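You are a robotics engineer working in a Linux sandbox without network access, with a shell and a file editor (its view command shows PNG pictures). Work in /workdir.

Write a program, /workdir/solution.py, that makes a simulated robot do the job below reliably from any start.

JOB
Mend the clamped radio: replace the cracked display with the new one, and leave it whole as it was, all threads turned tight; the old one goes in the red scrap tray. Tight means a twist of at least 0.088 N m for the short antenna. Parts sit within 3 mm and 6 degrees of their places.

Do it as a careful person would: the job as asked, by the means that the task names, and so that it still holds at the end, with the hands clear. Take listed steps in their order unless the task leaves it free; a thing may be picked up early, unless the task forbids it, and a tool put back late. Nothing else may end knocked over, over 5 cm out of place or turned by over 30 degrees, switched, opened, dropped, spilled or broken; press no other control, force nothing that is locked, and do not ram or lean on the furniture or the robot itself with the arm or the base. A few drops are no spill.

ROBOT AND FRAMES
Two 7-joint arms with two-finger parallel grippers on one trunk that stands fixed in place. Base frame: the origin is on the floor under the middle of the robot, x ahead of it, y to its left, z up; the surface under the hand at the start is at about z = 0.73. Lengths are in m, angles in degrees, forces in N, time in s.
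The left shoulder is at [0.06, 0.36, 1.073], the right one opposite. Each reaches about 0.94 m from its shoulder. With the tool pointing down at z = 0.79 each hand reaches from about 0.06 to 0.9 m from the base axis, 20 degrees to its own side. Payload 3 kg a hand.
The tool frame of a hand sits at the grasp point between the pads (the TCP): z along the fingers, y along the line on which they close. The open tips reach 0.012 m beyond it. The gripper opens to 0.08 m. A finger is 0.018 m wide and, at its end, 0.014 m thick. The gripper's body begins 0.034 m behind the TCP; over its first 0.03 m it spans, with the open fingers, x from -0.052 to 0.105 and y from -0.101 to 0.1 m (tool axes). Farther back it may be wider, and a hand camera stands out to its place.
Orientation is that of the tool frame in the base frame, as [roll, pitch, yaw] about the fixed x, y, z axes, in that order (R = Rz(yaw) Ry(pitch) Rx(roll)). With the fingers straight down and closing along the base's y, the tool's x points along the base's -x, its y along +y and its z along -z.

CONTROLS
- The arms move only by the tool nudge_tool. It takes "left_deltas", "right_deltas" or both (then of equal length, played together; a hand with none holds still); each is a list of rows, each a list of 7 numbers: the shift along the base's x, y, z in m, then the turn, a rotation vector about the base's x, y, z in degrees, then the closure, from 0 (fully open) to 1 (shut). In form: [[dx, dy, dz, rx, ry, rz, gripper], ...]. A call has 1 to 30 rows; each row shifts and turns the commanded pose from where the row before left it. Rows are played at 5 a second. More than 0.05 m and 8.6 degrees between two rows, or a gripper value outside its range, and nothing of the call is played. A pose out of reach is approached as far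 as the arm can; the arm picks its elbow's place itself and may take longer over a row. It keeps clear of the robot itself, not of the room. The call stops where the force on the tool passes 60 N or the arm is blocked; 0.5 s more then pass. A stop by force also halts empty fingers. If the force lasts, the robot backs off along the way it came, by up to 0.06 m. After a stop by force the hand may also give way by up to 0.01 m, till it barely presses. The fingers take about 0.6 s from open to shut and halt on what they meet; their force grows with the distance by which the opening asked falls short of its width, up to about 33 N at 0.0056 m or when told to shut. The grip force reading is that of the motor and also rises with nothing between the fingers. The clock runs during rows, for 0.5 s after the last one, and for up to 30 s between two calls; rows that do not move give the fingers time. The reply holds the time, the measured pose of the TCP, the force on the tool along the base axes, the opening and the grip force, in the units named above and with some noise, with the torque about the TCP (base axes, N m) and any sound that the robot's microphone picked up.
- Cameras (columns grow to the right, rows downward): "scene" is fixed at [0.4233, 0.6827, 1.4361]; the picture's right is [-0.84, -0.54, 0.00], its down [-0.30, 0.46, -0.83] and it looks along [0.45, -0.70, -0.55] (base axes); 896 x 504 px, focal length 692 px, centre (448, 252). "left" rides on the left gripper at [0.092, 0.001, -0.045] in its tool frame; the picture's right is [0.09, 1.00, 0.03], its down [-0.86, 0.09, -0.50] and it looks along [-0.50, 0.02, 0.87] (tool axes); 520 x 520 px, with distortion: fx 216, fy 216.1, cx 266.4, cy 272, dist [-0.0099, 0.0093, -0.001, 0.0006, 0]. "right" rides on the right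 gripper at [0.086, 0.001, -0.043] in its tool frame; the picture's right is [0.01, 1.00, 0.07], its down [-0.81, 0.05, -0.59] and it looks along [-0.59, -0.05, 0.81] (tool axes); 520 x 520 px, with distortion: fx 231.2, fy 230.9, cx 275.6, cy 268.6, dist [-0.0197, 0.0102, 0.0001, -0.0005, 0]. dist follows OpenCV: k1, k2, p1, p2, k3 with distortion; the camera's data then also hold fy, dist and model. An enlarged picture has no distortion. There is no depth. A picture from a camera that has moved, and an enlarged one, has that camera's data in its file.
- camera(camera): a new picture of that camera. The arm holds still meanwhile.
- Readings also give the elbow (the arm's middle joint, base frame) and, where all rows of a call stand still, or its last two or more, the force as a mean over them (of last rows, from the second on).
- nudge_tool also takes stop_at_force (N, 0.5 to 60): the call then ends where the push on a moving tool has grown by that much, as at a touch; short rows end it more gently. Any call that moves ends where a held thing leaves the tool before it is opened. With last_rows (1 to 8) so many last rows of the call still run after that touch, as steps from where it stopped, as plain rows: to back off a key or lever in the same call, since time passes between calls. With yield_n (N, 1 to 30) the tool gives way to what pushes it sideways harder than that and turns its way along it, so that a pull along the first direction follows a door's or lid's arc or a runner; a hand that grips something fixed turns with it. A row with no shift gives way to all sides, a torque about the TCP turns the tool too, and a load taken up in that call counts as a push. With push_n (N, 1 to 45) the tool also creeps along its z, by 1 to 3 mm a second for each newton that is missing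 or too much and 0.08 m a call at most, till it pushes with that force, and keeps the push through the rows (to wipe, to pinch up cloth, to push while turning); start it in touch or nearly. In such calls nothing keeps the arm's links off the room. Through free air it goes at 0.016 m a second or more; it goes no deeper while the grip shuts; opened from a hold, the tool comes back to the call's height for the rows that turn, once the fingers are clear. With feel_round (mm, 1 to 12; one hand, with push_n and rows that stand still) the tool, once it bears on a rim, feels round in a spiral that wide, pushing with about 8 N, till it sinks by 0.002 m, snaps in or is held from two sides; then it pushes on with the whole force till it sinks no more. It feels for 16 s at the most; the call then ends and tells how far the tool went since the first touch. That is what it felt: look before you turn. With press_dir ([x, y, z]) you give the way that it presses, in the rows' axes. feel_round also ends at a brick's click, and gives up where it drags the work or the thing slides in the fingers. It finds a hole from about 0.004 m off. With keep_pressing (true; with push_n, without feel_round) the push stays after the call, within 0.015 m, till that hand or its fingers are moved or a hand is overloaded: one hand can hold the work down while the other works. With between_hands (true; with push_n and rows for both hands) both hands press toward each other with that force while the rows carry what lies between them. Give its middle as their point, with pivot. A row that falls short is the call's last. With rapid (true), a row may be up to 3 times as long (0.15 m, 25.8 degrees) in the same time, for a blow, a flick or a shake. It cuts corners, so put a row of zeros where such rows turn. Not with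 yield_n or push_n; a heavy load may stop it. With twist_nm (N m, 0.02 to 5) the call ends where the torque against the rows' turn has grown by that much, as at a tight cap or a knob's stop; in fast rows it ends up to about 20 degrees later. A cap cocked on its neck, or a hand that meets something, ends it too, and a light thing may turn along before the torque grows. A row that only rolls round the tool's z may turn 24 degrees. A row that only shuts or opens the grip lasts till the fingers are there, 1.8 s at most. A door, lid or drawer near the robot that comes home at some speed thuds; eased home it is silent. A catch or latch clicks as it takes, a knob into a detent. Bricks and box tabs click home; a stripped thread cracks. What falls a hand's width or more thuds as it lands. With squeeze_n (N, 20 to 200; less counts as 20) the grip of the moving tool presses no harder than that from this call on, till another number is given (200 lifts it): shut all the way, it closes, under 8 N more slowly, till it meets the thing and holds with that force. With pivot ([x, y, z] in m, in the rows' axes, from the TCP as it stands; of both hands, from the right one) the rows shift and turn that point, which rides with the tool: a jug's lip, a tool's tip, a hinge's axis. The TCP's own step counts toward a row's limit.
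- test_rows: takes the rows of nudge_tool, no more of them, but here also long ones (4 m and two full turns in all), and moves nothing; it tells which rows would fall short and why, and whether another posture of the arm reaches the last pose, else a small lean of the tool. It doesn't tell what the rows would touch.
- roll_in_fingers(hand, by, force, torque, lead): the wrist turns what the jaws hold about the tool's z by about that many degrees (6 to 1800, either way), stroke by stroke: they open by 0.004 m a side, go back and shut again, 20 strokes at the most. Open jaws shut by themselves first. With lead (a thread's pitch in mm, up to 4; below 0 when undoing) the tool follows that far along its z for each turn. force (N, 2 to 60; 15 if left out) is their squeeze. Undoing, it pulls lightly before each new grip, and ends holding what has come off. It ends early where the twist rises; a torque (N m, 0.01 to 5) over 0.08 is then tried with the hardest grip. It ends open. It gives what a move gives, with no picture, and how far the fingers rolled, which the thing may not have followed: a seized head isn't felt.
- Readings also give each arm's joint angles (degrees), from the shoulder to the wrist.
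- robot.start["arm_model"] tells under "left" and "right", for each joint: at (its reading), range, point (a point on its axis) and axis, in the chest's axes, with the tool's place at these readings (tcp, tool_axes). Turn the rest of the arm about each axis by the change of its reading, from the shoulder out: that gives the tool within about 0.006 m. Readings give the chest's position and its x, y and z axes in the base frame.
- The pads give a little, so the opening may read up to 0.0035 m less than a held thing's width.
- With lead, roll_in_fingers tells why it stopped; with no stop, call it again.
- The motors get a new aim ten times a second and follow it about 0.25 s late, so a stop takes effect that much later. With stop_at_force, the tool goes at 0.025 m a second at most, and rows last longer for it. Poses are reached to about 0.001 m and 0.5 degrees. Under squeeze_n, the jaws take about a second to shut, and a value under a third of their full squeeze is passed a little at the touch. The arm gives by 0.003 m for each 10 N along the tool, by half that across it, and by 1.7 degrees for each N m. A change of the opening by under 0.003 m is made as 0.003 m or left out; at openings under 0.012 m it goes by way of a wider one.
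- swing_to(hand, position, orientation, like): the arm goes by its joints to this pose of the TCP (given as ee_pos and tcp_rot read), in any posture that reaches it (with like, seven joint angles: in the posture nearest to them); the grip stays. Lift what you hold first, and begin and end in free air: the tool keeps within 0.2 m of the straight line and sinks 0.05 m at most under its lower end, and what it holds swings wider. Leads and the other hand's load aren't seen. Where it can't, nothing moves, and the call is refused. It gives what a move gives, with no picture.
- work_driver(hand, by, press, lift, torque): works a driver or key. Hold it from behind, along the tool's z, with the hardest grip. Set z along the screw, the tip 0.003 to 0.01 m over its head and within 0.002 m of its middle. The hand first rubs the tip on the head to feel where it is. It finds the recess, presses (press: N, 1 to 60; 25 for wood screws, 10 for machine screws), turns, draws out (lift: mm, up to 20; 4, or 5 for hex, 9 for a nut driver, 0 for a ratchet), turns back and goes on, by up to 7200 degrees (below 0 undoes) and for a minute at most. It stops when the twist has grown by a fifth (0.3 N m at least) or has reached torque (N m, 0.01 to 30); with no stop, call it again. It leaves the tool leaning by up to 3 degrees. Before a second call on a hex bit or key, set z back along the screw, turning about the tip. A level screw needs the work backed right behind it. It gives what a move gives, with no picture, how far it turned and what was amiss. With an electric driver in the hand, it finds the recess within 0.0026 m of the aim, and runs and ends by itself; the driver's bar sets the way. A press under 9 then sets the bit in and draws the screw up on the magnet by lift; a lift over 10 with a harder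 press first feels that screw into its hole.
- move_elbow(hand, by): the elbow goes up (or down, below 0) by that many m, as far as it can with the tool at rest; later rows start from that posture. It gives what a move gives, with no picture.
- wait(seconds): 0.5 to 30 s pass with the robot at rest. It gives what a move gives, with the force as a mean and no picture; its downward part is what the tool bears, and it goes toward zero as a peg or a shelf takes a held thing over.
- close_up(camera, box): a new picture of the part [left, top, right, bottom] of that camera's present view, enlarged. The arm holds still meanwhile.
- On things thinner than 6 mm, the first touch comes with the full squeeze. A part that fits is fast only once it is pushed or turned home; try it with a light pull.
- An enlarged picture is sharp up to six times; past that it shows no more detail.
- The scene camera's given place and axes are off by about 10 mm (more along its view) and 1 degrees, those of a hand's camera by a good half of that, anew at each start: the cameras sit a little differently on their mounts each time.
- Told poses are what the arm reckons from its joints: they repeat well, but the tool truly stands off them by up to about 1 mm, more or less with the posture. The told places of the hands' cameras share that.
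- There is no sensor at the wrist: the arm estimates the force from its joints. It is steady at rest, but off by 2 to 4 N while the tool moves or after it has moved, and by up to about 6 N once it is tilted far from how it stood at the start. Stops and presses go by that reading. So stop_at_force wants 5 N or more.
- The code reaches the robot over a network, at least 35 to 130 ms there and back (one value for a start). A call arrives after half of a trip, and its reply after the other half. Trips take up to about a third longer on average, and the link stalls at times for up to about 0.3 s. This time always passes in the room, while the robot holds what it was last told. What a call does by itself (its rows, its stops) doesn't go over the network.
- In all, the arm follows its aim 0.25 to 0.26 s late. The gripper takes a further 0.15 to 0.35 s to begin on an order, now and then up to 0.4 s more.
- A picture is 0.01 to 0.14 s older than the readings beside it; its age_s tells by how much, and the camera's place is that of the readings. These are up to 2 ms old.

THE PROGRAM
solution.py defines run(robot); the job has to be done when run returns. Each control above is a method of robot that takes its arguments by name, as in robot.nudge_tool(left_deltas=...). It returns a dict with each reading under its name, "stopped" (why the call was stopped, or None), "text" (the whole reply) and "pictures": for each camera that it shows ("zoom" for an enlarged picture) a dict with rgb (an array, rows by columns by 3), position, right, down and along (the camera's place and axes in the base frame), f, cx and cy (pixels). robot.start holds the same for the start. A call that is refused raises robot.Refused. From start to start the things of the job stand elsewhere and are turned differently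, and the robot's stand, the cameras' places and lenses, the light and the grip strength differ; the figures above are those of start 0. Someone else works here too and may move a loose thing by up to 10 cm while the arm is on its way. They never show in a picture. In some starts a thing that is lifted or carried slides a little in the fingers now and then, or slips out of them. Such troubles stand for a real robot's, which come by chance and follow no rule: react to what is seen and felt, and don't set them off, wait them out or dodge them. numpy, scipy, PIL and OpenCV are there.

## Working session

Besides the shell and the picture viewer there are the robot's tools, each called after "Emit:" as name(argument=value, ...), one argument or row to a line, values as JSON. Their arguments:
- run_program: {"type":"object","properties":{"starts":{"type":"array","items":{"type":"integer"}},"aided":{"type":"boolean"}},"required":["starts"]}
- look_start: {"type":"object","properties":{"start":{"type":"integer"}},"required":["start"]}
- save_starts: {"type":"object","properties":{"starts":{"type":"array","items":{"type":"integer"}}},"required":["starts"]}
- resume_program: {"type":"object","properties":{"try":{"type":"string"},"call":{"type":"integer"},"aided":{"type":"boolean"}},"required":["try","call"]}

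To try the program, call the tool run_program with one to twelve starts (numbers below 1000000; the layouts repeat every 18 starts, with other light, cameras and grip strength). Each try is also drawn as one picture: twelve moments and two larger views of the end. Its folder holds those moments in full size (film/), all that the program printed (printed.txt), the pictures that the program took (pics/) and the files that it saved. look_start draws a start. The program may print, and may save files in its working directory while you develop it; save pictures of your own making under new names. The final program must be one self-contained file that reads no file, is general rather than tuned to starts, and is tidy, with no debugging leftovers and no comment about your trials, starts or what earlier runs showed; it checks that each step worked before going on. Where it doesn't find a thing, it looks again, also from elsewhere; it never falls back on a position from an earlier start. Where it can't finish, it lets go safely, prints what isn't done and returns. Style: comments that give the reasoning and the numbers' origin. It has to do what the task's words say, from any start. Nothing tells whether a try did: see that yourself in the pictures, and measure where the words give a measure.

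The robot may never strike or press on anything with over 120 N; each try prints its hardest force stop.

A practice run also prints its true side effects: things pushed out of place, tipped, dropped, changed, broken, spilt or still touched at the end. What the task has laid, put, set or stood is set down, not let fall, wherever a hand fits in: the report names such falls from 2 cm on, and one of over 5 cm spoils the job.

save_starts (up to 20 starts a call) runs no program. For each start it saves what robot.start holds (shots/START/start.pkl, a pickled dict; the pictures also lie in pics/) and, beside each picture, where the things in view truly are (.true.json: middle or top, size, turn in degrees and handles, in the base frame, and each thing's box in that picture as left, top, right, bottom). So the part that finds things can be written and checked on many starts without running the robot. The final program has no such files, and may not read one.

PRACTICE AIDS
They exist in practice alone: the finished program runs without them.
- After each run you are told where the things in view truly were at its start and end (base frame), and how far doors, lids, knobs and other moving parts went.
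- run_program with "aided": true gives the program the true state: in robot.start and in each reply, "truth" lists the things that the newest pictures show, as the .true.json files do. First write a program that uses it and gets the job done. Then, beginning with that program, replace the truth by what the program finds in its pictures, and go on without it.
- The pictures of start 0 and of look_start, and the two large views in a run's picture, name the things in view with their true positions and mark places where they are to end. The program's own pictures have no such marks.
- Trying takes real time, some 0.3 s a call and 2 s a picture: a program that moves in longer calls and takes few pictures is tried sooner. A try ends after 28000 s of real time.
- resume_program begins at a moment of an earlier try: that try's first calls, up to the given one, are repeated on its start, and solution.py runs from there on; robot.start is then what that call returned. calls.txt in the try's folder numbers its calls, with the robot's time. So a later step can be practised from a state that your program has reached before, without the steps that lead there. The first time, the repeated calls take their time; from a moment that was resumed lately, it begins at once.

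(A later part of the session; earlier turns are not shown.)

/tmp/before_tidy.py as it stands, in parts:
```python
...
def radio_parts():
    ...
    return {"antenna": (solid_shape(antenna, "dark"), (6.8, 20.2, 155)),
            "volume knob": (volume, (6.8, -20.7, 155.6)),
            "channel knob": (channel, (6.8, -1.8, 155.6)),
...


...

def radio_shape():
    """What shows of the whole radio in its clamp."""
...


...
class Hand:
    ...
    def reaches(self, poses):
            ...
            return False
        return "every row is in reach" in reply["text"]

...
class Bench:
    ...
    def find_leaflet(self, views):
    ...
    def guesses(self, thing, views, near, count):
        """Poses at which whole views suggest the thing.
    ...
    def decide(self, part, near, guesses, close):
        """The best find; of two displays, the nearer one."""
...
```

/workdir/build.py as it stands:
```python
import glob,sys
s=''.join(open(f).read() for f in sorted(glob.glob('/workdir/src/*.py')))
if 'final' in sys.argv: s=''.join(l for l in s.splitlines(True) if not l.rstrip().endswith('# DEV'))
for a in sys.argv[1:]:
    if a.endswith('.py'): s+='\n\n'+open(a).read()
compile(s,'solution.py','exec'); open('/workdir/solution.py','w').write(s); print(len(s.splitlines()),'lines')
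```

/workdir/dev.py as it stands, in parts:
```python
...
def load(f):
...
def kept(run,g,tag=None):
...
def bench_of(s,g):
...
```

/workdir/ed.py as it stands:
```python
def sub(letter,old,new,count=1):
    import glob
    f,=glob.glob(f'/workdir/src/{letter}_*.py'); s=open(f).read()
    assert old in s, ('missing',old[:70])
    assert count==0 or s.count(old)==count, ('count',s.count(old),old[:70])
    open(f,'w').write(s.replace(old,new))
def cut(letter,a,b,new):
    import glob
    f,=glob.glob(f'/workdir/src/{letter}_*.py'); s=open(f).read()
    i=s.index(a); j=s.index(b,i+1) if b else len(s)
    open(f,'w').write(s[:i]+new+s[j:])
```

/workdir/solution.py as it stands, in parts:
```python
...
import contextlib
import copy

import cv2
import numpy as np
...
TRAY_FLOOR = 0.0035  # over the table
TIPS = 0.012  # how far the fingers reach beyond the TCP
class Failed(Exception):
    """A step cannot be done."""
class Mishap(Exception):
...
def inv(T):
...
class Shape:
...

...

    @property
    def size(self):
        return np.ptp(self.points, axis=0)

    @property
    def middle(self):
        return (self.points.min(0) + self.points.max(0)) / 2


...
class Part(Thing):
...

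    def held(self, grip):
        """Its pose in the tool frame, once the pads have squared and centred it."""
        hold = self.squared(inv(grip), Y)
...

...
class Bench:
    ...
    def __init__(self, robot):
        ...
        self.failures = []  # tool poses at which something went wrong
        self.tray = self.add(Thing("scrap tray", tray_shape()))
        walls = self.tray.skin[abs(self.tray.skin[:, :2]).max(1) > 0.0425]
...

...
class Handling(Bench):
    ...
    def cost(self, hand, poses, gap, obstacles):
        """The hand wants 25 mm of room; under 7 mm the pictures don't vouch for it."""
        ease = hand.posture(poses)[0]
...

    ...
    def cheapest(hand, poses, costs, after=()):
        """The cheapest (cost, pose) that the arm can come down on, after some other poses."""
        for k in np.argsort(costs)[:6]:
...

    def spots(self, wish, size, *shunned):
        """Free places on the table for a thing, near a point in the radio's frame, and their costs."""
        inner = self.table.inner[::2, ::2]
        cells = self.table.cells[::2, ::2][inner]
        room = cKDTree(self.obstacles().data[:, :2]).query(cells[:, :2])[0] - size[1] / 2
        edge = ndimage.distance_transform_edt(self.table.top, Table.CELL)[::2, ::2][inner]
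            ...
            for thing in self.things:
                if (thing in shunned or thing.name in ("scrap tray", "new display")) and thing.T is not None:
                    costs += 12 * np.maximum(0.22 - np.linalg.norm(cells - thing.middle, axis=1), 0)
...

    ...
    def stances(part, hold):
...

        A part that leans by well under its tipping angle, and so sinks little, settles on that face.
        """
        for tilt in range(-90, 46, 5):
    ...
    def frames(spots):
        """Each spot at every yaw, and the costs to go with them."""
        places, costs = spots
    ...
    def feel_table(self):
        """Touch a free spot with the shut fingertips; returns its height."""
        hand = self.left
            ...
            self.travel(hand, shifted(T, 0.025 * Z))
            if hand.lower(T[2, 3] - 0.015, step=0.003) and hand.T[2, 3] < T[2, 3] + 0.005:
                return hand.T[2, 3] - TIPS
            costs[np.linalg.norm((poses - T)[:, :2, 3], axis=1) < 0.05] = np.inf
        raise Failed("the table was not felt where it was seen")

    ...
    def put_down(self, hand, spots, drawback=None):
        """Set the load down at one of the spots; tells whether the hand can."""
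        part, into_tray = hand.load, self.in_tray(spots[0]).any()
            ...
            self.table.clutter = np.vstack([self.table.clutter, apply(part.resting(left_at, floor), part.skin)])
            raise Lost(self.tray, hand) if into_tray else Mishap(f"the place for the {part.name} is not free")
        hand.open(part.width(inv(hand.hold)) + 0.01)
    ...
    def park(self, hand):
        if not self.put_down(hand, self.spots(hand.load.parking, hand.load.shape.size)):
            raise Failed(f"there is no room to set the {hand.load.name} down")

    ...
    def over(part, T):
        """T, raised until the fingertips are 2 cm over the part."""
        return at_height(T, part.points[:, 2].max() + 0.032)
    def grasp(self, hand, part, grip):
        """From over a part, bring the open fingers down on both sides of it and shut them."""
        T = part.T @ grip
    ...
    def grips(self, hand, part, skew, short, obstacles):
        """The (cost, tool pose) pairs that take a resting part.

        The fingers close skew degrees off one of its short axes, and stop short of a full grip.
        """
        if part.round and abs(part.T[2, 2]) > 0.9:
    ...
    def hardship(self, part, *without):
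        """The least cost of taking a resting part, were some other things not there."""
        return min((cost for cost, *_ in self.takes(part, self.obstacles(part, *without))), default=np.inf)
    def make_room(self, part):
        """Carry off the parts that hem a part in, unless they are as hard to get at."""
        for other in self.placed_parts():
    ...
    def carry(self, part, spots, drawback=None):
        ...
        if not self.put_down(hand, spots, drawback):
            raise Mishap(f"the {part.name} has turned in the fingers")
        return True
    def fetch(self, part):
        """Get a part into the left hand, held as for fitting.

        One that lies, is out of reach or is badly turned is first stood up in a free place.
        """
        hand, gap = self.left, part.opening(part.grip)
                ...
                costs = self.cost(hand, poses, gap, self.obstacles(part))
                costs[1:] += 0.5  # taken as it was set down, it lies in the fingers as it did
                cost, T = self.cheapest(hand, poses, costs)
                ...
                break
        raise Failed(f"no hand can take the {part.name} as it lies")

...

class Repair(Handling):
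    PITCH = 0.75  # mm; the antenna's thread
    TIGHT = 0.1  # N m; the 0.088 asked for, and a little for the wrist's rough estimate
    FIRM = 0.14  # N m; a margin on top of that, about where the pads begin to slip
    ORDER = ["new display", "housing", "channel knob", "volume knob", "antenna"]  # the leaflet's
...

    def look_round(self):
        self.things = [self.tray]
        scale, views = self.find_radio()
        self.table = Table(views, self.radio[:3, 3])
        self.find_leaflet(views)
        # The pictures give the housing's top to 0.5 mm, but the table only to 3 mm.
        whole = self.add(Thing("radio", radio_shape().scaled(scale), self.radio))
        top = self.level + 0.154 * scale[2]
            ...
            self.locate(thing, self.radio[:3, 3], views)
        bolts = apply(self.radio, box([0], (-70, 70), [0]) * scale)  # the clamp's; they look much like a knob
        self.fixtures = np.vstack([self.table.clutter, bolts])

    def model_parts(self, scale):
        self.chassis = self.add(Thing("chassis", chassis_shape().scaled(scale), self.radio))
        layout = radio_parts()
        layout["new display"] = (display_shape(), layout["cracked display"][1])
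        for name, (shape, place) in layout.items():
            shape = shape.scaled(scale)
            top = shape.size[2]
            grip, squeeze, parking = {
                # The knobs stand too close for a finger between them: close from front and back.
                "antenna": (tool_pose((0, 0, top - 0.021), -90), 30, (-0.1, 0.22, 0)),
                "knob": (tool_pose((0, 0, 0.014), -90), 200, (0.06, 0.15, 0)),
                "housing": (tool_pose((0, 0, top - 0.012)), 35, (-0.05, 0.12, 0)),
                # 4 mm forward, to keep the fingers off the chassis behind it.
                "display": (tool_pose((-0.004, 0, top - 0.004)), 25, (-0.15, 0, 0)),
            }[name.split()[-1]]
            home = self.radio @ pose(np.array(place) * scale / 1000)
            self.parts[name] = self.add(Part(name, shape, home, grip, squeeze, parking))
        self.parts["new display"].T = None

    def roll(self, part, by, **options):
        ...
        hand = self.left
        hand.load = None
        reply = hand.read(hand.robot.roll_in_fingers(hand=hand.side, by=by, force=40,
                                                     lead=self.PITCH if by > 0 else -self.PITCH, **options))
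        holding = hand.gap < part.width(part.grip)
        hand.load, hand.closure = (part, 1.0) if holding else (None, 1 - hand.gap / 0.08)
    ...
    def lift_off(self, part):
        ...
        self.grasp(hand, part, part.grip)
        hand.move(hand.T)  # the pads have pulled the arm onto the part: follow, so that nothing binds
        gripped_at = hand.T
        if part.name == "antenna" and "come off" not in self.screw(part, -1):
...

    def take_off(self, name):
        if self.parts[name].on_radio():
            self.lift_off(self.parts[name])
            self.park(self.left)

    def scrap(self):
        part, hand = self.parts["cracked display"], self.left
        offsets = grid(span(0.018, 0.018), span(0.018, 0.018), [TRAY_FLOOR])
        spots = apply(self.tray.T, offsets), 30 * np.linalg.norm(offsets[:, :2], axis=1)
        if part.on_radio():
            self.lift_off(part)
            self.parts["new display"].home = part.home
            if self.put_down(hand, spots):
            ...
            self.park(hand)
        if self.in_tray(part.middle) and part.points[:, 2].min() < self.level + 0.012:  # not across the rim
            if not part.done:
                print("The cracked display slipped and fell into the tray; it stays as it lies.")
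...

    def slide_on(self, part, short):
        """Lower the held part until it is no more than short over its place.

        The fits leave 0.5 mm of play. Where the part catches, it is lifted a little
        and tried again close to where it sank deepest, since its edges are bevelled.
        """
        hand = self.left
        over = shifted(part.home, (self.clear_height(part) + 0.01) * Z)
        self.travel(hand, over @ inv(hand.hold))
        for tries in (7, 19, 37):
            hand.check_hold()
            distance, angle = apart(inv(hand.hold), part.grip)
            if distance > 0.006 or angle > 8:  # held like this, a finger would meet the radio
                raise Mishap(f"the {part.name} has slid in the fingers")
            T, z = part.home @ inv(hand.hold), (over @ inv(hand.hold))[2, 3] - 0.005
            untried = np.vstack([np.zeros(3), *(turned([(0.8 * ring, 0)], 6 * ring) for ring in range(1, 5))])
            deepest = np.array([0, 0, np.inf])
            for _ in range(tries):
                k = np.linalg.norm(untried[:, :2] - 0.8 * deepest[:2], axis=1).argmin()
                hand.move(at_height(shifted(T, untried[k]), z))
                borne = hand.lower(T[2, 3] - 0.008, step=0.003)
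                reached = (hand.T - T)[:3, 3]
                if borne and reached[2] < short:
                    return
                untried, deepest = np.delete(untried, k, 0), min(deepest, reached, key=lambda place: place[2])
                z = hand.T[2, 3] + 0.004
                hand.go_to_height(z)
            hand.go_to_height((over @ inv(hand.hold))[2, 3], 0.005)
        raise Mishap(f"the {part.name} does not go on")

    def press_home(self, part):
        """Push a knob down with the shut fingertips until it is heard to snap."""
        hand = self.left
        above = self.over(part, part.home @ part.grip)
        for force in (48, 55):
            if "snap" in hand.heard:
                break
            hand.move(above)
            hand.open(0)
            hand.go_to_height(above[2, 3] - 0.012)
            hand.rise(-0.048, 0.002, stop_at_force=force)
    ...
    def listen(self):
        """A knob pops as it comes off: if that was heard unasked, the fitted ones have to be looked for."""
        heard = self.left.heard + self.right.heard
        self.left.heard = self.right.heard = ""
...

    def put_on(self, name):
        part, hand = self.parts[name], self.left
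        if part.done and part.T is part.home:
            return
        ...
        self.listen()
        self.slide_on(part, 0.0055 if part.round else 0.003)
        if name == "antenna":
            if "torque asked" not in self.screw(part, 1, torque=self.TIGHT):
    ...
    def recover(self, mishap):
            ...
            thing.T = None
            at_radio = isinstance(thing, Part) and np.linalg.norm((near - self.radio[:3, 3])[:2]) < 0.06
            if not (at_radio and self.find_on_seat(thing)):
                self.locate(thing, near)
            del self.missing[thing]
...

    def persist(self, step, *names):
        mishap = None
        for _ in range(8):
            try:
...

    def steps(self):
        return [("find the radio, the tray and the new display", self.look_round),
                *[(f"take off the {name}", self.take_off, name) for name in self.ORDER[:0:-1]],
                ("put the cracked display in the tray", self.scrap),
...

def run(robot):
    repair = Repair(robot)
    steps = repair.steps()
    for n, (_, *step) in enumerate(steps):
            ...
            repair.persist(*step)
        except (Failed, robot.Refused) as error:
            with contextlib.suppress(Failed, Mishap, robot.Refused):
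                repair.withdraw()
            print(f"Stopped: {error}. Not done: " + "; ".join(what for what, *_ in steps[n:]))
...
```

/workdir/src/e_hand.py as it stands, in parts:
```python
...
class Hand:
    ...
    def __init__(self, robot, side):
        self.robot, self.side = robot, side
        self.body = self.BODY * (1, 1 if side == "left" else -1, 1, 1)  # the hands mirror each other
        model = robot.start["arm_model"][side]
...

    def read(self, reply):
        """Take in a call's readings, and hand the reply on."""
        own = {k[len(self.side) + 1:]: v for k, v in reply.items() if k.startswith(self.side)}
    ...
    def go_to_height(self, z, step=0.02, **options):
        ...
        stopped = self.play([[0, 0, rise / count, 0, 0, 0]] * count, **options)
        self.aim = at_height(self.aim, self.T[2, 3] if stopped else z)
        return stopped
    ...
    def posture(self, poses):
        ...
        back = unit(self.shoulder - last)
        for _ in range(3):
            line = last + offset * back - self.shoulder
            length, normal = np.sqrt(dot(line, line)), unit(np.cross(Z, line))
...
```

```bash
cd /workdir && cat > src/g_handling.py <<'E'


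# ---------------------------------------------------------------------------
# Picking parts up from the table and setting them down
# ---------------------------------------------------------------------------

class Handling(Bench):
    """Chooses among many poses by their cost: 0 is ideal, up to 4 fair, infinity impossible.

    The weights only rank things; their unit is what one radian of the tool's tilt costs.
    """

    def cost(self, hand, poses, gap, obstacles):
        """The hand wants 25 mm of room; under 7 mm the pictures don't vouch for it."""
        ease = hand.posture(poses)[0]
        room = np.zeros(len(poses))
        room[ease > 0] = hand.room(poses[ease > 0], gap, obstacles, self.level)
        tilt = np.arccos(np.minimum(-poses[:, 2, 2], 1))
        costs = np.interp(room, (0, 0.007, 0.025), (14, 2, 0)) + 0.5 * (1 - ease) + tilt
        for T in self.failures:  # within 15 mm and 9 degrees, the same may well happen again
            costs += 5 * (abs(poses - T)[:, :2] < (0.15, 0.15, 0.15, 0.015)).all((1, 2))
        return np.where(room > 0.002, costs, np.inf)

    @staticmethod
    def cheapest(hand, poses, costs, after=()):
        """The cheapest (cost, pose) that the arm can come down on, after some other poses."""
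        for k in np.argsort(costs)[:6]:
            way = [shifted(T, up * Z) for T in (*after, poses[k]) for up in (0.1, 0, 0.1)]
            if costs[k] < np.inf and hand.reaches(way):
                return costs[k], poses[k]
        return np.inf, None

    def spots(self, wish, size, *shunned):
        """Free places on the table for a thing, near a point in the radio's frame, and their costs.

        Best are 5 cm all round for the fingers, and 14 cm to the edge, in case it tips and rolls.
        """
        inner = self.table.inner[::2, ::2]
        cells = self.table.cells[::2, ::2][inner]
        room = cKDTree(self.obstacles().data[:, :2]).query(cells[:, :2])[0] - size[1] / 2
        edge = ndimage.distance_transform_edt(self.table.top, Table.CELL)[::2, ::2][inner]
        costs = (30 * np.maximum(0.05 - room, 0) + 10 * np.maximum(0.14 - edge, 0)
                 + 4 * np.linalg.norm(cells - apply(self.radio, wish), axis=1))
        if size[2] > 0.06:  # so tall, it would be in the gripper's way at work near these things
            for thing in self.things:
                needed = thing in shunned or thing.name in ("scrap tray", "new display")
                if needed and thing.T is not None:
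                    costs += 12 * np.maximum(0.22 - np.linalg.norm(cells - thing.middle, axis=1), 0)
        left, chosen = np.where(room > 0.02, costs, np.inf), []
        while len(chosen) < 24 and left.min() < np.inf:
            chosen.append(left.argmin())
            left[np.linalg.norm(cells - cells[chosen[-1]], axis=1) < 0.045] = np.inf
        if not chosen:
            raise Failed("there is no free place on the table")
        return cells[chosen], costs[chosen] - costs.min()

    @staticmethod
    def stances(part, hold):
        """The ways to set a held part down at the origin: (cost, tool's pose, part's pose at rest).

        A part that leans by well under its tipping angle, and so sinks little, settles on that face.
        """
        for tilt in range(-90, 46, 5):
            held = tool_pose((0, 0, 0), 0, tilt) @ hold
            held = part.resting(shifted(held, -apply(held, part.shape.middle)), 0)
            rest = part.settled(held, 0)
            length, _, height = np.ptp(apply(rest, part.shape.points), axis=0)
            lean, tipping = apart(held, rest)[1], np.degrees(np.arctan(length / height))
            if lean < 3:
                yield 0, rest @ inv(hold), rest
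            elif lean < 0.6 * tipping and length * np.radians(lean) < 0.015:
                yield 1 + 3 * lean / tipping, held @ inv(hold), rest

    @staticmethod
    def frames(spots):
        """Each spot at every yaw, and the costs to go with them."""
        places, costs = spots
        yaws = range(0, 360, 15)
        frames = np.array([pose(place, yaw * Z) for place in places for yaw in yaws])
        return frames, np.repeat(costs, len(yaws))

    def feel_table(self):
        """Touch a free spot with the shut fingertips; returns its height."""
        hand = self.left
        frames, costs = self.frames(self.spots((-0.13, 0.15, 0), (0.06, 0.06, 0)))
        poses = frames @ tool_pose(TIPS * Z)
        for _ in range(3):
            _, T = self.cheapest(hand, poses, costs + self.cost(hand, poses, 0, self.obstacles()))
            if T is None:
                break
            hand.open(0)
            self.travel(hand, shifted(T, 0.025 * Z))
            if hand.lower(T[2, 3] - 0.015) and hand.z < T[2, 3] + 0.005:
                return hand.z - TIPS
            costs[np.linalg.norm((poses - T)[:, :2, 3], axis=1) < 0.05] = np.inf
        raise Failed("the table was not felt where it was seen")

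    def plan(self, part, takes, spots, drawback):
        """The cheapest way to leave a part at a spot: (hand, pose to take it, pose to leave it).

        takes lists (cost, hand, tool pose), with None for the pose if the part is already held.
        drawback gives a further cost for each pose in which the part would be left.
        """
        options = []
        for cost, hand, T in takes:
            hold = hand.hold if T is None else part.held(inv(part.T) @ T)
            for lean_cost, tool, rest in self.stances(part, hold):
                # Upright is best and upside down worst; the left hand is the one that fits parts.
                fixed = cost + lean_cost + 8 * (1 - rest[2, 2]) + 0.5 * (hand is self.right)
                options.append((fixed + np.arccos(min(-tool[2, 2], 1)), fixed, hand, T, tool, rest))
        (frames, spot_costs), obstacles = self.frames(spots), self.obstacles(part)
        price, plan = np.inf, (None, None, None)
        for least, fixed, hand, T, tool, rest in sorted(options, key=lambda option: option[0]):
            if least > price - 1:  # none of the others can be much better
                break
            poses = frames @ tool
            costs = (fixed + spot_costs + abs(hand.posture(poses)[1]) / 1000
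                     + self.cost(hand, poses, part.opening(inv(rest) @ tool), obstacles))
            if drawback and costs.min() < price:
                costs[costs < price] += drawback(frames[costs < price] @ rest)
            costs[costs >= price] = np.inf
            cost, end = self.cheapest(hand, poses, costs, [] if T is None else [T])
            if end is not None:
                price, plan = cost, (hand, T, end)
        log("plan", part.name, len(options), round(price, 1))  # DEV
        return plan

    def put_down(self, hand, spots, drawback=None):
        """Set the load down at one of the spots; tells whether the hand can."""
        part, into_tray = hand.load, self.in_tray(spots[0]).any()
        for _ in range(4):  # if it slides on the way, it has to be set down otherwise
            *_, T = self.plan(part, [(0, hand, None)], spots, drawback)
            if T is None:
                return False
            log("placing", part.name, hand.side, T[:3, 3], hand.coordinates(T)[3:].round())  # DEV
            self.travel(hand, shifted(T, 0.035 * Z))
            distance, angle = hand.check_hold()
            if distance < 0.005 and angle < 3:
                break
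        if into_tray:
            self.recheck(hand, self.tray)
        floor = self.level + TRAY_FLOOR * into_tray
        borne = hand.lower(T[2, 3] - 0.015, step=0.003)
        left_at = hand.T @ hand.hold
        log("set down", part.name, round((part.bottom(left_at) - floor) * 1000, 1))  # DEV
        # In the tray, slanting fingers may meet the rim first, when the part is already below it.
        early = part.bottom(left_at) - floor > (0.014 if into_tray else 0.008)
        # If it touches early in two places, not they are wrong but its pose in the fingers.
        if not hand.balked and (early or not borne):
            hand.balked = True
            blocked = apply(part.resting(left_at, floor), part.skin)
            self.table.clutter = np.vstack([self.table.clutter, blocked])
            if into_tray:
                raise Lost(self.tray, hand)
            raise Mishap(f"the place for the {part.name} is not free")
        hand.open(part.width(inv(hand.hold)) + 0.01)
        part.T, part.done = part.settled(left_at, floor), into_tray
        part.felt = apart(part.T, left_at)[1] < 3
        hand.move(self.over(part, hand.aim))
        self.recheck(hand, part)
        return True

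    def park(self, hand):
        """Set the load down on the table, near the place where it is to wait."""
        if not self.put_down(hand, self.spots(hand.load.parking, hand.load.shape.size)):
            raise Failed(f"there is no room to set the {hand.load.name} down")

    @staticmethod
    def over(part, T):
        """T, raised until the fingertips are 2 cm over the part."""
        return at_height(T, part.points[:, 2].max() + 0.02 + TIPS)

    def grasp(self, hand, part, grip):
        """From over a part, bring the open fingers down on both sides of it and shut them."""
        T = part.T @ grip
        hand.open(part.opening(grip))
        hand.move(self.over(part, T))
        if hand.lower(T[2, 3], step=0.004):
            if hand.z > T[2, 3] + 0.006:
                raise Lost(part, hand)
            hand.rise(0.001)  # a finger has met a low neighbour, and this grip will do
        hand.close(part, inv(part.T) @ at_height(T, hand.z))

    def pick(self, hand, part, T):
        """Lift a resting part with the tool at T, after a last look at it from right above."""
        grip = inv(part.T) @ T
        log("pick", part.name, hand.side, T[:3, 3], hand.coordinates(T)[3:].round())  # DEV
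        self.engage(hand)
        self.travel(hand, self.over(part, T))
        try:
            self.recheck(hand, part)
            self.grasp(hand, part, grip)
        except Lost:
            self.failures.append(T)
            raise
        hand.rise(0.02, 0.007)

    def grips(self, hand, part, skew, short, obstacles):
        """The (cost, tool pose) pairs that take a resting part.

        The fingers close skew degrees off one of its short axes, and stop short of a full grip.
        """
        if part.round and abs(part.T[2, 2]) > 0.9:
            yaws = range(skew, 360, 30)
        else:
            axes = [axis for axis, length in zip(part.T[:3, :3].T, part.shape.size)
                    if abs(axis[2]) < 0.6 and length < 0.07]
            yaws = {heading(axis) + turn + off
                    for axis in axes for turn in (-90, 90) for off in (-skew, skew)}
        # It can be taken at its top or in its middle; a long part at its foot, too.
        ends = [part.grip[2, 3], part.shape.middle[2]] + [0.015] * int(part.shape.size[2] > 0.07)
        places, skin = apply(part.T, np.outer(ends, Z)), apply(part.T, part.skin)
        # The fingertips stay 3 mm over the ground, and the gripper's bar 1 cm over the part.
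        for place in places:
            near = skin[np.linalg.norm((skin - place)[:, :2], axis=1) < 0.03, 2]
            place[2] = max(place[2], near.max() - 0.022, skin[:, 2].min() + 0.003 + TIPS)
        itself = cKDTree(skin)
        tilts = range(-60, 31, 10)  # beyond these, the wrist or the camera meets the table
        for yaw in yaws:
            closing = apply(pose(turn=yaw * Z), Y)
            centred = places + dot(part.middle - places, closing) * closing * (not skew)
            poses = np.array([tool_pose(place, yaw, tilt) @ pose(-short * Z)
                              for place in np.unique(centred.round(4), axis=0) for tilt in tilts])
            costs = self.cost(hand, poses, part.opening(inv(part.T) @ poses[0]), obstacles)
            # The hand's body has to clear the part itself; the wide gap leaves the fingers out.
            fine = (costs < np.inf) & (hand.room(poses, 0.2, itself, self.level) > 0.002)
            yield from zip(costs[fine], poses[fine])

    def takes(self, part, obstacles):
        """The ways to take a resting part, as (cost, hand, tool pose); poor grips only in need."""
        takes = []
        for short in (0, 0.007) if abs(part.T[2, 2]) > 0.9 else [0]:  # a lying part is too low
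            for skew in (0, 15, 30):
                extra = skew / 10 + 400 * short
                if all(cost > 1 + extra for cost, *_ in takes):
                    takes += [(cost + extra, hand, T) for hand in self.hands
                              for cost, T in self.grips(hand, part, skew, short, obstacles)]
        return takes

    def hardship(self, part, *without):
        """The least cost of taking a resting part, were some other things not there."""
        takes = self.takes(part, self.obstacles(part, *without))
        return min((cost for cost, *_ in takes), default=np.inf)

    def make_room(self, part):
        """Carry off the parts that hem a part in, unless they are as hard to get at."""
        for other in self.placed_parts():
            stays = other is part or other.on_radio() or self.in_tray(other.middle)
            if stays or np.linalg.norm(other.middle - part.middle) > 0.15:
                continue
            cost = self.hardship(part)
            if cost > 4 and max(self.hardship(part, other), self.hardship(other)) < cost - 2:
                log("make room", other.name, cost)  # DEV
                self.carry(other, self.spots(other.parking, other.shape.size, part))

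    def carry(self, part, spots, drawback=None):
        """Move a resting part to a spot with the hand that does it best; tells whether one can."""
        self.engage(None)
        keep("bench", self.frozen())  # DEV
        hand, T, _ = self.plan(part, self.takes(part, self.obstacles(part)), spots, drawback)
        if hand is None:
            return False
        self.pick(hand, part, T)
        if not self.put_down(hand, spots, drawback):
            raise Mishap(f"the {part.name} has turned in the fingers")
        return True

    def frozen(self):  # DEV
        hands = {k: {a: b for a, b in vars(v).items() if a not in ("robot", "lens", "load")} for k, v in vars(self).items() if isinstance(v, Hand)}  # DEV
        things = [(type(t).__name__, {**vars(t), "shape": vars(t.shape)}) for t in self.things]  # DEV
        return {"hands": hands, "things": things, "table": vars(self.table), "radio": self.radio, "level": self.level}  # DEV
    # DEV
    def next_grip_cost(self, part, obstacles, rests):
        """The cost of taking a part again from each pose: as for fitting, or at a slant if it lies."""
        first = rests[0]
        if first[2, 2] > 0.9:
            grips = part.fitting_grips(60)
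        else:
            place = (*apply(first, part.grip[:3, 3])[:2], self.level + 0.004 + TIPS)
            grips = [inv(first) @ tool_pose(place, heading(first[:3, 2]) + yaw, tilt)
                     for yaw, tilt in ((180, 30), (0, -45))]
        gap = part.opening(part.grip)
        costs = [self.cost(self.left, rests @ grip, gap, obstacles) for grip in grips]
        return np.min(costs, axis=0, initial=4)  # at worst it is carried once more

    def fetch(self, part):
        """Get a part into the left hand, held as for fitting.

        One that lies, is out of reach or is badly turned is first stood up in a free place.
        """
        hand = self.left
        for _ in range(7):
            self.engage(hand)
            if part.T[2, 2] > 0.9:
                poses = part.T @ part.fitting_grips(15)
                costs = self.cost(hand, poses, part.opening(part.grip), self.obstacles(part))
                costs[1:] += 0.5  # taken as it was set down, it lies in the fingers as it did
                cost, T = self.cheapest(hand, poses, costs)
                if cost < 4:
                    part.T = T @ inv(part.grip)
                    self.pick(hand, part, T)
                    return
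            self.make_room(part)
            drawback = functools.partial(self.next_grip_cost, part, self.obstacles(part))
            if not self.carry(part, self.spots(part.parking, part.shape.size), drawback):
                break
        raise Failed(f"no hand can take the {part.name} as it lies")
E
cat > /tmp/tidy4.py <<'E'
import sys; sys.path.insert(0,'/workdir')
from ed import *
sub('a','import copy\n','import copy\nimport functools\n')
sub('e','# the hands mirror each other','# the right is its mirror')
sub('e','''    def read(self, reply):
''','''    @property
    def z(self):
        return self.T[2, 3]

    def read(self, reply):
''')
s=open('/workdir/src/e_hand.py').read(); a,b=s.split('    def read(self, reply):'); b=b.replace('self.T[2, 3]','self.z'); open('/workdir/src/e_hand.py','w').write(a+'    def read(self, reply):'+b)
sub('h','hand.T[2, 3]','hand.z',0)
sub('f','''    def held(self, grip):
''','''    def fitting_grips(self, step):
        """Its grip for fitting; on a round part, one every so many degrees."""
        yaws = range(0, 360, step) if self.round else [0]
        return np.array([pose(turn=yaw * Z) @ self.grip for yaw in yaws])

    def held(self, grip):
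''')
sub('g','''        A part that leans by well under its tipping angle, and so sinks little, settles on that face.
''','''        One that leans by well under its tipping angle, and so sinks little, settles by itself.
''')
sub('g','''        """The cost of taking a part again from each pose: as for fitting, or at a slant if it lies."""
''','''        """The cost of taking a part from each pose: as for fitting, or at a slant if it lies."""
''')
sub('h','''class Repair(Handling):
''','''class Repair(Handling):
    """The steps of the job. Each can be begun anew from wherever a mishap has left things."""

''')
sub('h','''    def look_round(self):
''','''    def look_round(self):
        """Find the radio, the tray and the new display, and map what else is on the table."""
''')
sub('h','''        # The pictures give the housing's top to 0.5 mm, but the table only to 3 mm.
''','''        # The pictures give the housing's top (0.154 m up in the model) to 0.5 mm,
        # but the table only to 3 mm: so that is felt.
''')
sub('h','''        bolts = apply(self.radio, box([0], (-70, 70), [0]) * scale)  # the clamp's; they look much like a knob
''','''        # The clamp's bolts count as fixtures too, since they look much like a knob.
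        bolts = apply(self.radio, box([0], (-70, 70), [0]) * scale)
''')
cut('h','    def model_parts(self, scale):','''            home = self.radio''','''    def model_parts(self, scale):
        """Set up the parts at the radio's scale, each with its grip, squeeze and parking."""
        self.chassis = self.add(Thing("chassis", chassis_shape().scaled(scale), self.radio))
        layout = radio_parts()
        layout["new display"] = (display_shape(), layout["cracked display"][1])
        for name, (shape, place) in layout.items():
            shape = shape.scaled(scale)
            top = shape.size[2]
            grip, squeeze, parking = {
                # No finger fits between antenna and knobs, so they are taken from front and back.
                "antenna": (tool_pose((0, 0, top - 0.021), -90), 30, (-0.1, 0.22, 0)),
                # The tips stay 2 mm over its foot; it takes the full squeeze to pull it off.
                "knob": (tool_pose((0, 0, 0.002 + TIPS), -90), 200, (0.06, 0.15, 0)),
                "housing": (tool_pose((0, 0, top - 0.012)), 35, (-0.05, 0.12, 0)),
                # 4 mm forward, to keep the fingers off the chassis behind it.
                "display": (tool_pose((-0.004, 0, top - 0.004)), 25, (-0.15, 0, 0)),
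            }[name.split()[-1]]
''')
sub('h','''        hand.load = None
        reply = hand.read(hand.robot.roll_in_fingers(hand=hand.side, by=by, force=40,
                                                     lead=self.PITCH if by > 0 else -self.PITCH, **options))
''','''        hand.load = None  # the fingers open between the strokes
        lead = self.PITCH if by > 0 else -self.PITCH
        reply = hand.robot.roll_in_fingers(hand=hand.side, by=by, force=40, lead=lead, **options)
        hand.read(reply)
''')
sub('h','''        hand.move(hand.T)  # the pads have pulled the arm onto the part: follow, so that nothing binds
''','''        hand.move(hand.T)  # the pads have pulled the arm onto the part: follow, so nothing binds
''')
sub('h','''    def take_off(self, name):
''','''    def take_off(self, name):
        """Take a part off the radio and stand it on the table."""
''')
sub('h','''    def scrap(self):
''','''    def scrap(self):
        """Set the cracked display down in the tray, best in its middle."""
''')
sub('h','''        if self.in_tray(part.middle) and part.points[:, 2].min() < self.level + 0.012:  # not across the rim
''','''        if self.in_tray(part.middle) and part.bottom(part.T) < self.level + 0.012:  # not on the rim
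''')
sub('h','''        for _ in range(3):
            if self.carry(part, spots):''','''        for _ in range(3):  # if no hand gets from it to the tray, it goes by way of a free place
            if self.carry(part, spots):''')
cut('h','    def slide_on(self, part, short):','    def press_home','''    def slide_on(self, part, short):
        """Lower the held part until it is no more than short over its place."""
        hand = self.left
        over = shifted(part.home, (self.clear_height(part) + 0.01) * Z)
        self.travel(hand, over @ inv(hand.hold))
        for tries in (7, 19, 37):  # as many as one, two and three rings of offsets have
            hand.check_hold()
            grip = inv(hand.hold)
            distance, angle = apart(grip, part.grip)
            if distance > 0.006 or angle > 8:  # held like this, a finger would meet the radio
                raise Mishap(f"the {part.name} has slid in the fingers")
            z = (over @ grip)[2, 3]
            if self.feel_way(part.home @ grip, z - 0.005, short, tries):
                return
            hand.go_to_height(z, 0.005)
        raise Mishap(f"the {part.name} does not go on")

    def feel_way(self, T, z, short, tries):
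        """Lower the hand from z to T; tells whether it was borne no more than short over it.

        The fits leave 0.5 mm of play, so offsets 0.8 mm apart cannot all miss. Where the part
        catches, it is lifted and tried next to where it sank deepest, as its edges are bevelled.
        """
        hand = self.left
        untried = np.vstack([np.zeros(3), *(turned([(0.8 * n, 0)], 6 * n) for n in range(1, 5))])
        deepest = np.array([0, 0, np.inf])
        for _ in range(tries):
            k = np.linalg.norm(untried[:, :2] - 0.8 * deepest[:2], axis=1).argmin()
            hand.move(at_height(shifted(T, untried[k]), z))
            borne = hand.lower(T[2, 3] - 0.008, step=0.003)
            reached = (hand.T - T)[:3, 3]
            log("slide", hand.load.name, (untried[k, :2] * 1000).round(1), (reached * 1000).round(1))  # DEV
            if borne and reached[2] < short:
                return True
            if reached[2] < deepest[2]:
                deepest = reached
            untried, z = np.delete(untried, k, 0), hand.z + 0.004
            hand.go_to_height(z)
        return False

''')
sub('h','''        for force in (48, 55):
''','''        for force in (48, 55):  # it takes up to 42 N, and the estimate may be 6 N off
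''')
sub('h','''        """A knob pops as it comes off: if that was heard unasked, the fitted ones have to be looked for."""
''','''        """A knob pops as it comes off: if that was heard unasked, the fitted ones are in doubt."""
''')
sub('h','''    def put_on(self, name):
''','''    def put_on(self, name):
        """Fit a part, make it fast, and look whether it sits at its place."""
''')
sub('h','''        if part.on_radio():
            self.lift_off(part)
        else:''','''        if part.on_radio():  # but not known to be home
            self.lift_off(part)
        else:''')
sub('h','''        self.slide_on(part, 0.0055 if part.round else 0.003)
''','''        # The antenna and the knobs first bear some 3 mm higher, on their thread or catch.
        self.slide_on(part, 0.0055 if part.round else 0.003)
''')
sub('h','''            at_radio = isinstance(thing, Part) and np.linalg.norm((near - self.radio[:3, 3])[:2]) < 0.06
            if not (at_radio and self.find_on_seat(thing)):
''','''            at_radio = np.linalg.norm(near[:2] - self.radio[:2, 3]) < 0.06
            if not (isinstance(thing, Part) and at_radio and self.find_on_seat(thing)):
''')
sub('h','''    def persist(self, step, *names):
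''','''    def persist(self, step, *names):
        """Do a step, again and again while it meets with mishaps."""
''')
sub('h','''    def steps(self):
''','''    def steps(self):
        """The job, as (words, method, arguments...)."""
''')
sub('h','''def run(robot):
''','''def run(robot):
    """Do the job; if that cannot be, set down what is held and tell what is left to do."""
''')
sub('h','''        except (Failed, robot.Refused) as error:
            with contextlib.suppress(Failed, Mishap, robot.Refused):
''','''        except Exception as error:  # whatever it is, no part may be left in the air
            with contextlib.suppress(Exception):
''')
E
python /tmp/tidy4.py && python build.py final && awk 'length>100 {print length": "$0}' solution.py; cp solution.py /tmp/after_tidy.py
```

```text
2117 lines
```

```bash
cd /workdir && cat > t_same.py <<'E'
"""Old and new code on the same recorded inputs."""
from dev import *
import sys,time
def load_mod(f):
    g={}; exec(compile(open(f).read(),f,'exec'),g); return g
MODS=[load_mod(f) for f in sys.argv[1:3]]
class Robot:
    class Refused(Exception): pass
    def __init__(s,h,g): s.h,s.g,s.calls=h,g,[]
    def test_rows(s,**k): return {'text':'every row is in reach'}
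    def swing_to(s,**k): return {'stopped':None}
    def nudge_tool(s,**k):
        rows=np.array(k[s.h.side+'_deltas']); s.calls+=[rows,[v for n,v in k.items() if 'deltas' not in n]]
        for r in rows:
            T=s.h.T; s.h.T=s.g['pose'](T[:3,3]+r[:3],r[3:6])@s.g['shifted'](T,-T[:3,3])
        return {'stopped':None}
def flat(x):
    if x is None: return [np.array([-7.])]
    if isinstance(x,(list,tuple)): return sum([flat(y) for y in x],[])
    return [np.asarray(x,float).ravel()]
def trial(run,g):
    out={}; K=list(kept(run,g)); bench=[x for t,c,x in K if t=='bench']
    for n,s in enumerate(bench):
        B=bench_of(s,g); B.fixtures=B.table.clutter; seq=[]
        for h in B.hands: h.robot=Robot(h,g); del h.reaches
        def pick(hand,part,T):
            B.travel(hand,B.over(part,T)); seq.append(T); hand.load,hand.hold,part.T=part,part.held(g['inv'](part.T)@T),None
        def put_down(hand,spots,drawback=None):
            part=hand.load; *_,T=B.plan(part,[(0,hand,None)],spots,drawback)
            if T is None: return False
            B.travel(hand,g['shifted'](T,[0,0,.035])); part.T=part.settled(T@hand.hold,B.level); hand.load=None; seq.append(T); return True
        B.pick,B.put_down=pick,put_down
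        for name in ('new display','housing','volume knob'):
            p=B.parts[name]
            if p.T is None or p.on_radio(): continue
            try:
                B.fetch(p); B.left.check_hold=lambda:(0,0); B.slide_on(p,.003)
            except (g['Failed'],g['Mishap']) as e: seq.append(len(str(e)))
            B.left.load=None
        out['plan',n]=seq,[h.robot.calls for h in B.hands]
    B=bench_of(bench[0],g); B.fixtures=B.table.clutter
    for n,(t,c,x) in enumerate(K):
        if t=='survey':
            T=g['Table'](x,B.radio[:3,3]); k=len(B.things); B.find_leaflet(x)
            out[t,c]=T.bare_in,T.top,T.clutter,[l.T for l in B.things[k:]],B.guesses(B.parts['volume knob'],x,B.radio[:3,3],3); del B.things[k:]
        if t=='inspect':
            name,pts,gs,close,lv=x; out[t,c]=B.decide(B.parts[name],B.radio[:3,3],gs[:2],close[:2])
        if t=='hold':
            name,pts,T,v=x; h=B.left; h.load,h.hold,h.eye,h.zoom=B.parts[name],T,v.T,lambda *a:v; out[t,c]=h.check_hold(),h.hold; h.load=None
        if t=='still':
            name,pts,T,v=x; p=B.parts[name]; old=p.T; p.T=T; B.left.zoom=lambda *a:v
            try: B.recheck(B.left,p); out[t,c]=p.T
            except g['Mishap'] as e: out[t,c]=len(str(e))
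            p.T=old
        if t=='seat':
            name,pts,home,rises,views=x; p=B.parts[name]; old=p.T; B.circle=lambda *a:views; B.left.go_to_height=lambda z:0; out[t,c]=B.find_on_seat(p),p.T; p.T=old
    out['skin']=g['Thing']('x',g['radio_shape']()).skin
    return out
for run in sys.argv[3:]:
    t0=time.time(); a,b=[trial('runs/'+run.replace('_','_start'),g) for g in MODS]; bad=[]
    for k in a:
        x,y=np.concatenate(flat(a[k])),np.concatenate(flat(b[k]))
        if x.shape!=y.shape or abs(x-y).max()>1e-6: bad.append((k,x.shape,y.shape,x.shape==y.shape and abs(x-y).max()))
    print(run,len(a),'compared; differ:',bad,round(time.time()-t0),'s',flush=True)
E
export OMP_NUM_THREADS=1; (timeout 550 python t_same.py /tmp/before_tidy.py /tmp/after_tidy.py 038_117 038_111 > /tmp/s1.txt 2>&1 & timeout 550 python t_same.py /tmp/before_tidy.py /tmp/after_tidy.py 038_108 038_113 > /tmp/s2.txt 2>&1; wait); cat /tmp/s1.txt /tmp/s2.txt
```

```text
038_117 56 compared; differ: [] 82 s
038_111 38 compared; differ: [] 56 s
038_108 41 compared; differ: [] 107 s
038_113 39 compared; differ: [] 52 s
```

```bash
cd /workdir && rm -rf src_v8 && cp -r src src_v8 && python build.py final && cat > t_names.py <<'E'
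import symtable,builtins,re,ast
s=open('/workdir/solution.py').read(); g={}; exec(compile(s,'s','exec'),g)
def walk(t):
    for y in t.get_symbols():
        if y.is_global() and y.is_referenced() and y.get_name() not in g and not hasattr(builtins,y.get_name()): print('undefined',t.get_name(),y.get_name())
        if t.get_type()=='function' and y.is_local() and y.is_assigned() and not y.is_referenced() and y.get_name()!='_' and not any(y.get_name() in c.get_identifiers() for c in t.get_children()): print('unused',t.get_name(),y.get_name())
    for c in t.get_children(): walk(c)
walk(symtable.symtable(s,'s','exec'))
print([l for l in s.splitlines() if re.search(r'DEV|log\(|keep\(|pickle|truth|\bopen\("|trial|earlier run|start \d',l)])
E
python t_names.py
```

```text
2117 lines
unused join index
unused refine points
unused narrow radius
unused turned angles
unused check_hold down
unused check_hold shifts
unused check_hold turns
unused turns yaws
unused lookalikes size
unused lookalikes middle
unused __init__ walls
unused find_leaflet weights
unused decide manner
unused grips tilts
unused next_grip_cost place
unused next_grip_cost gap
[]
```

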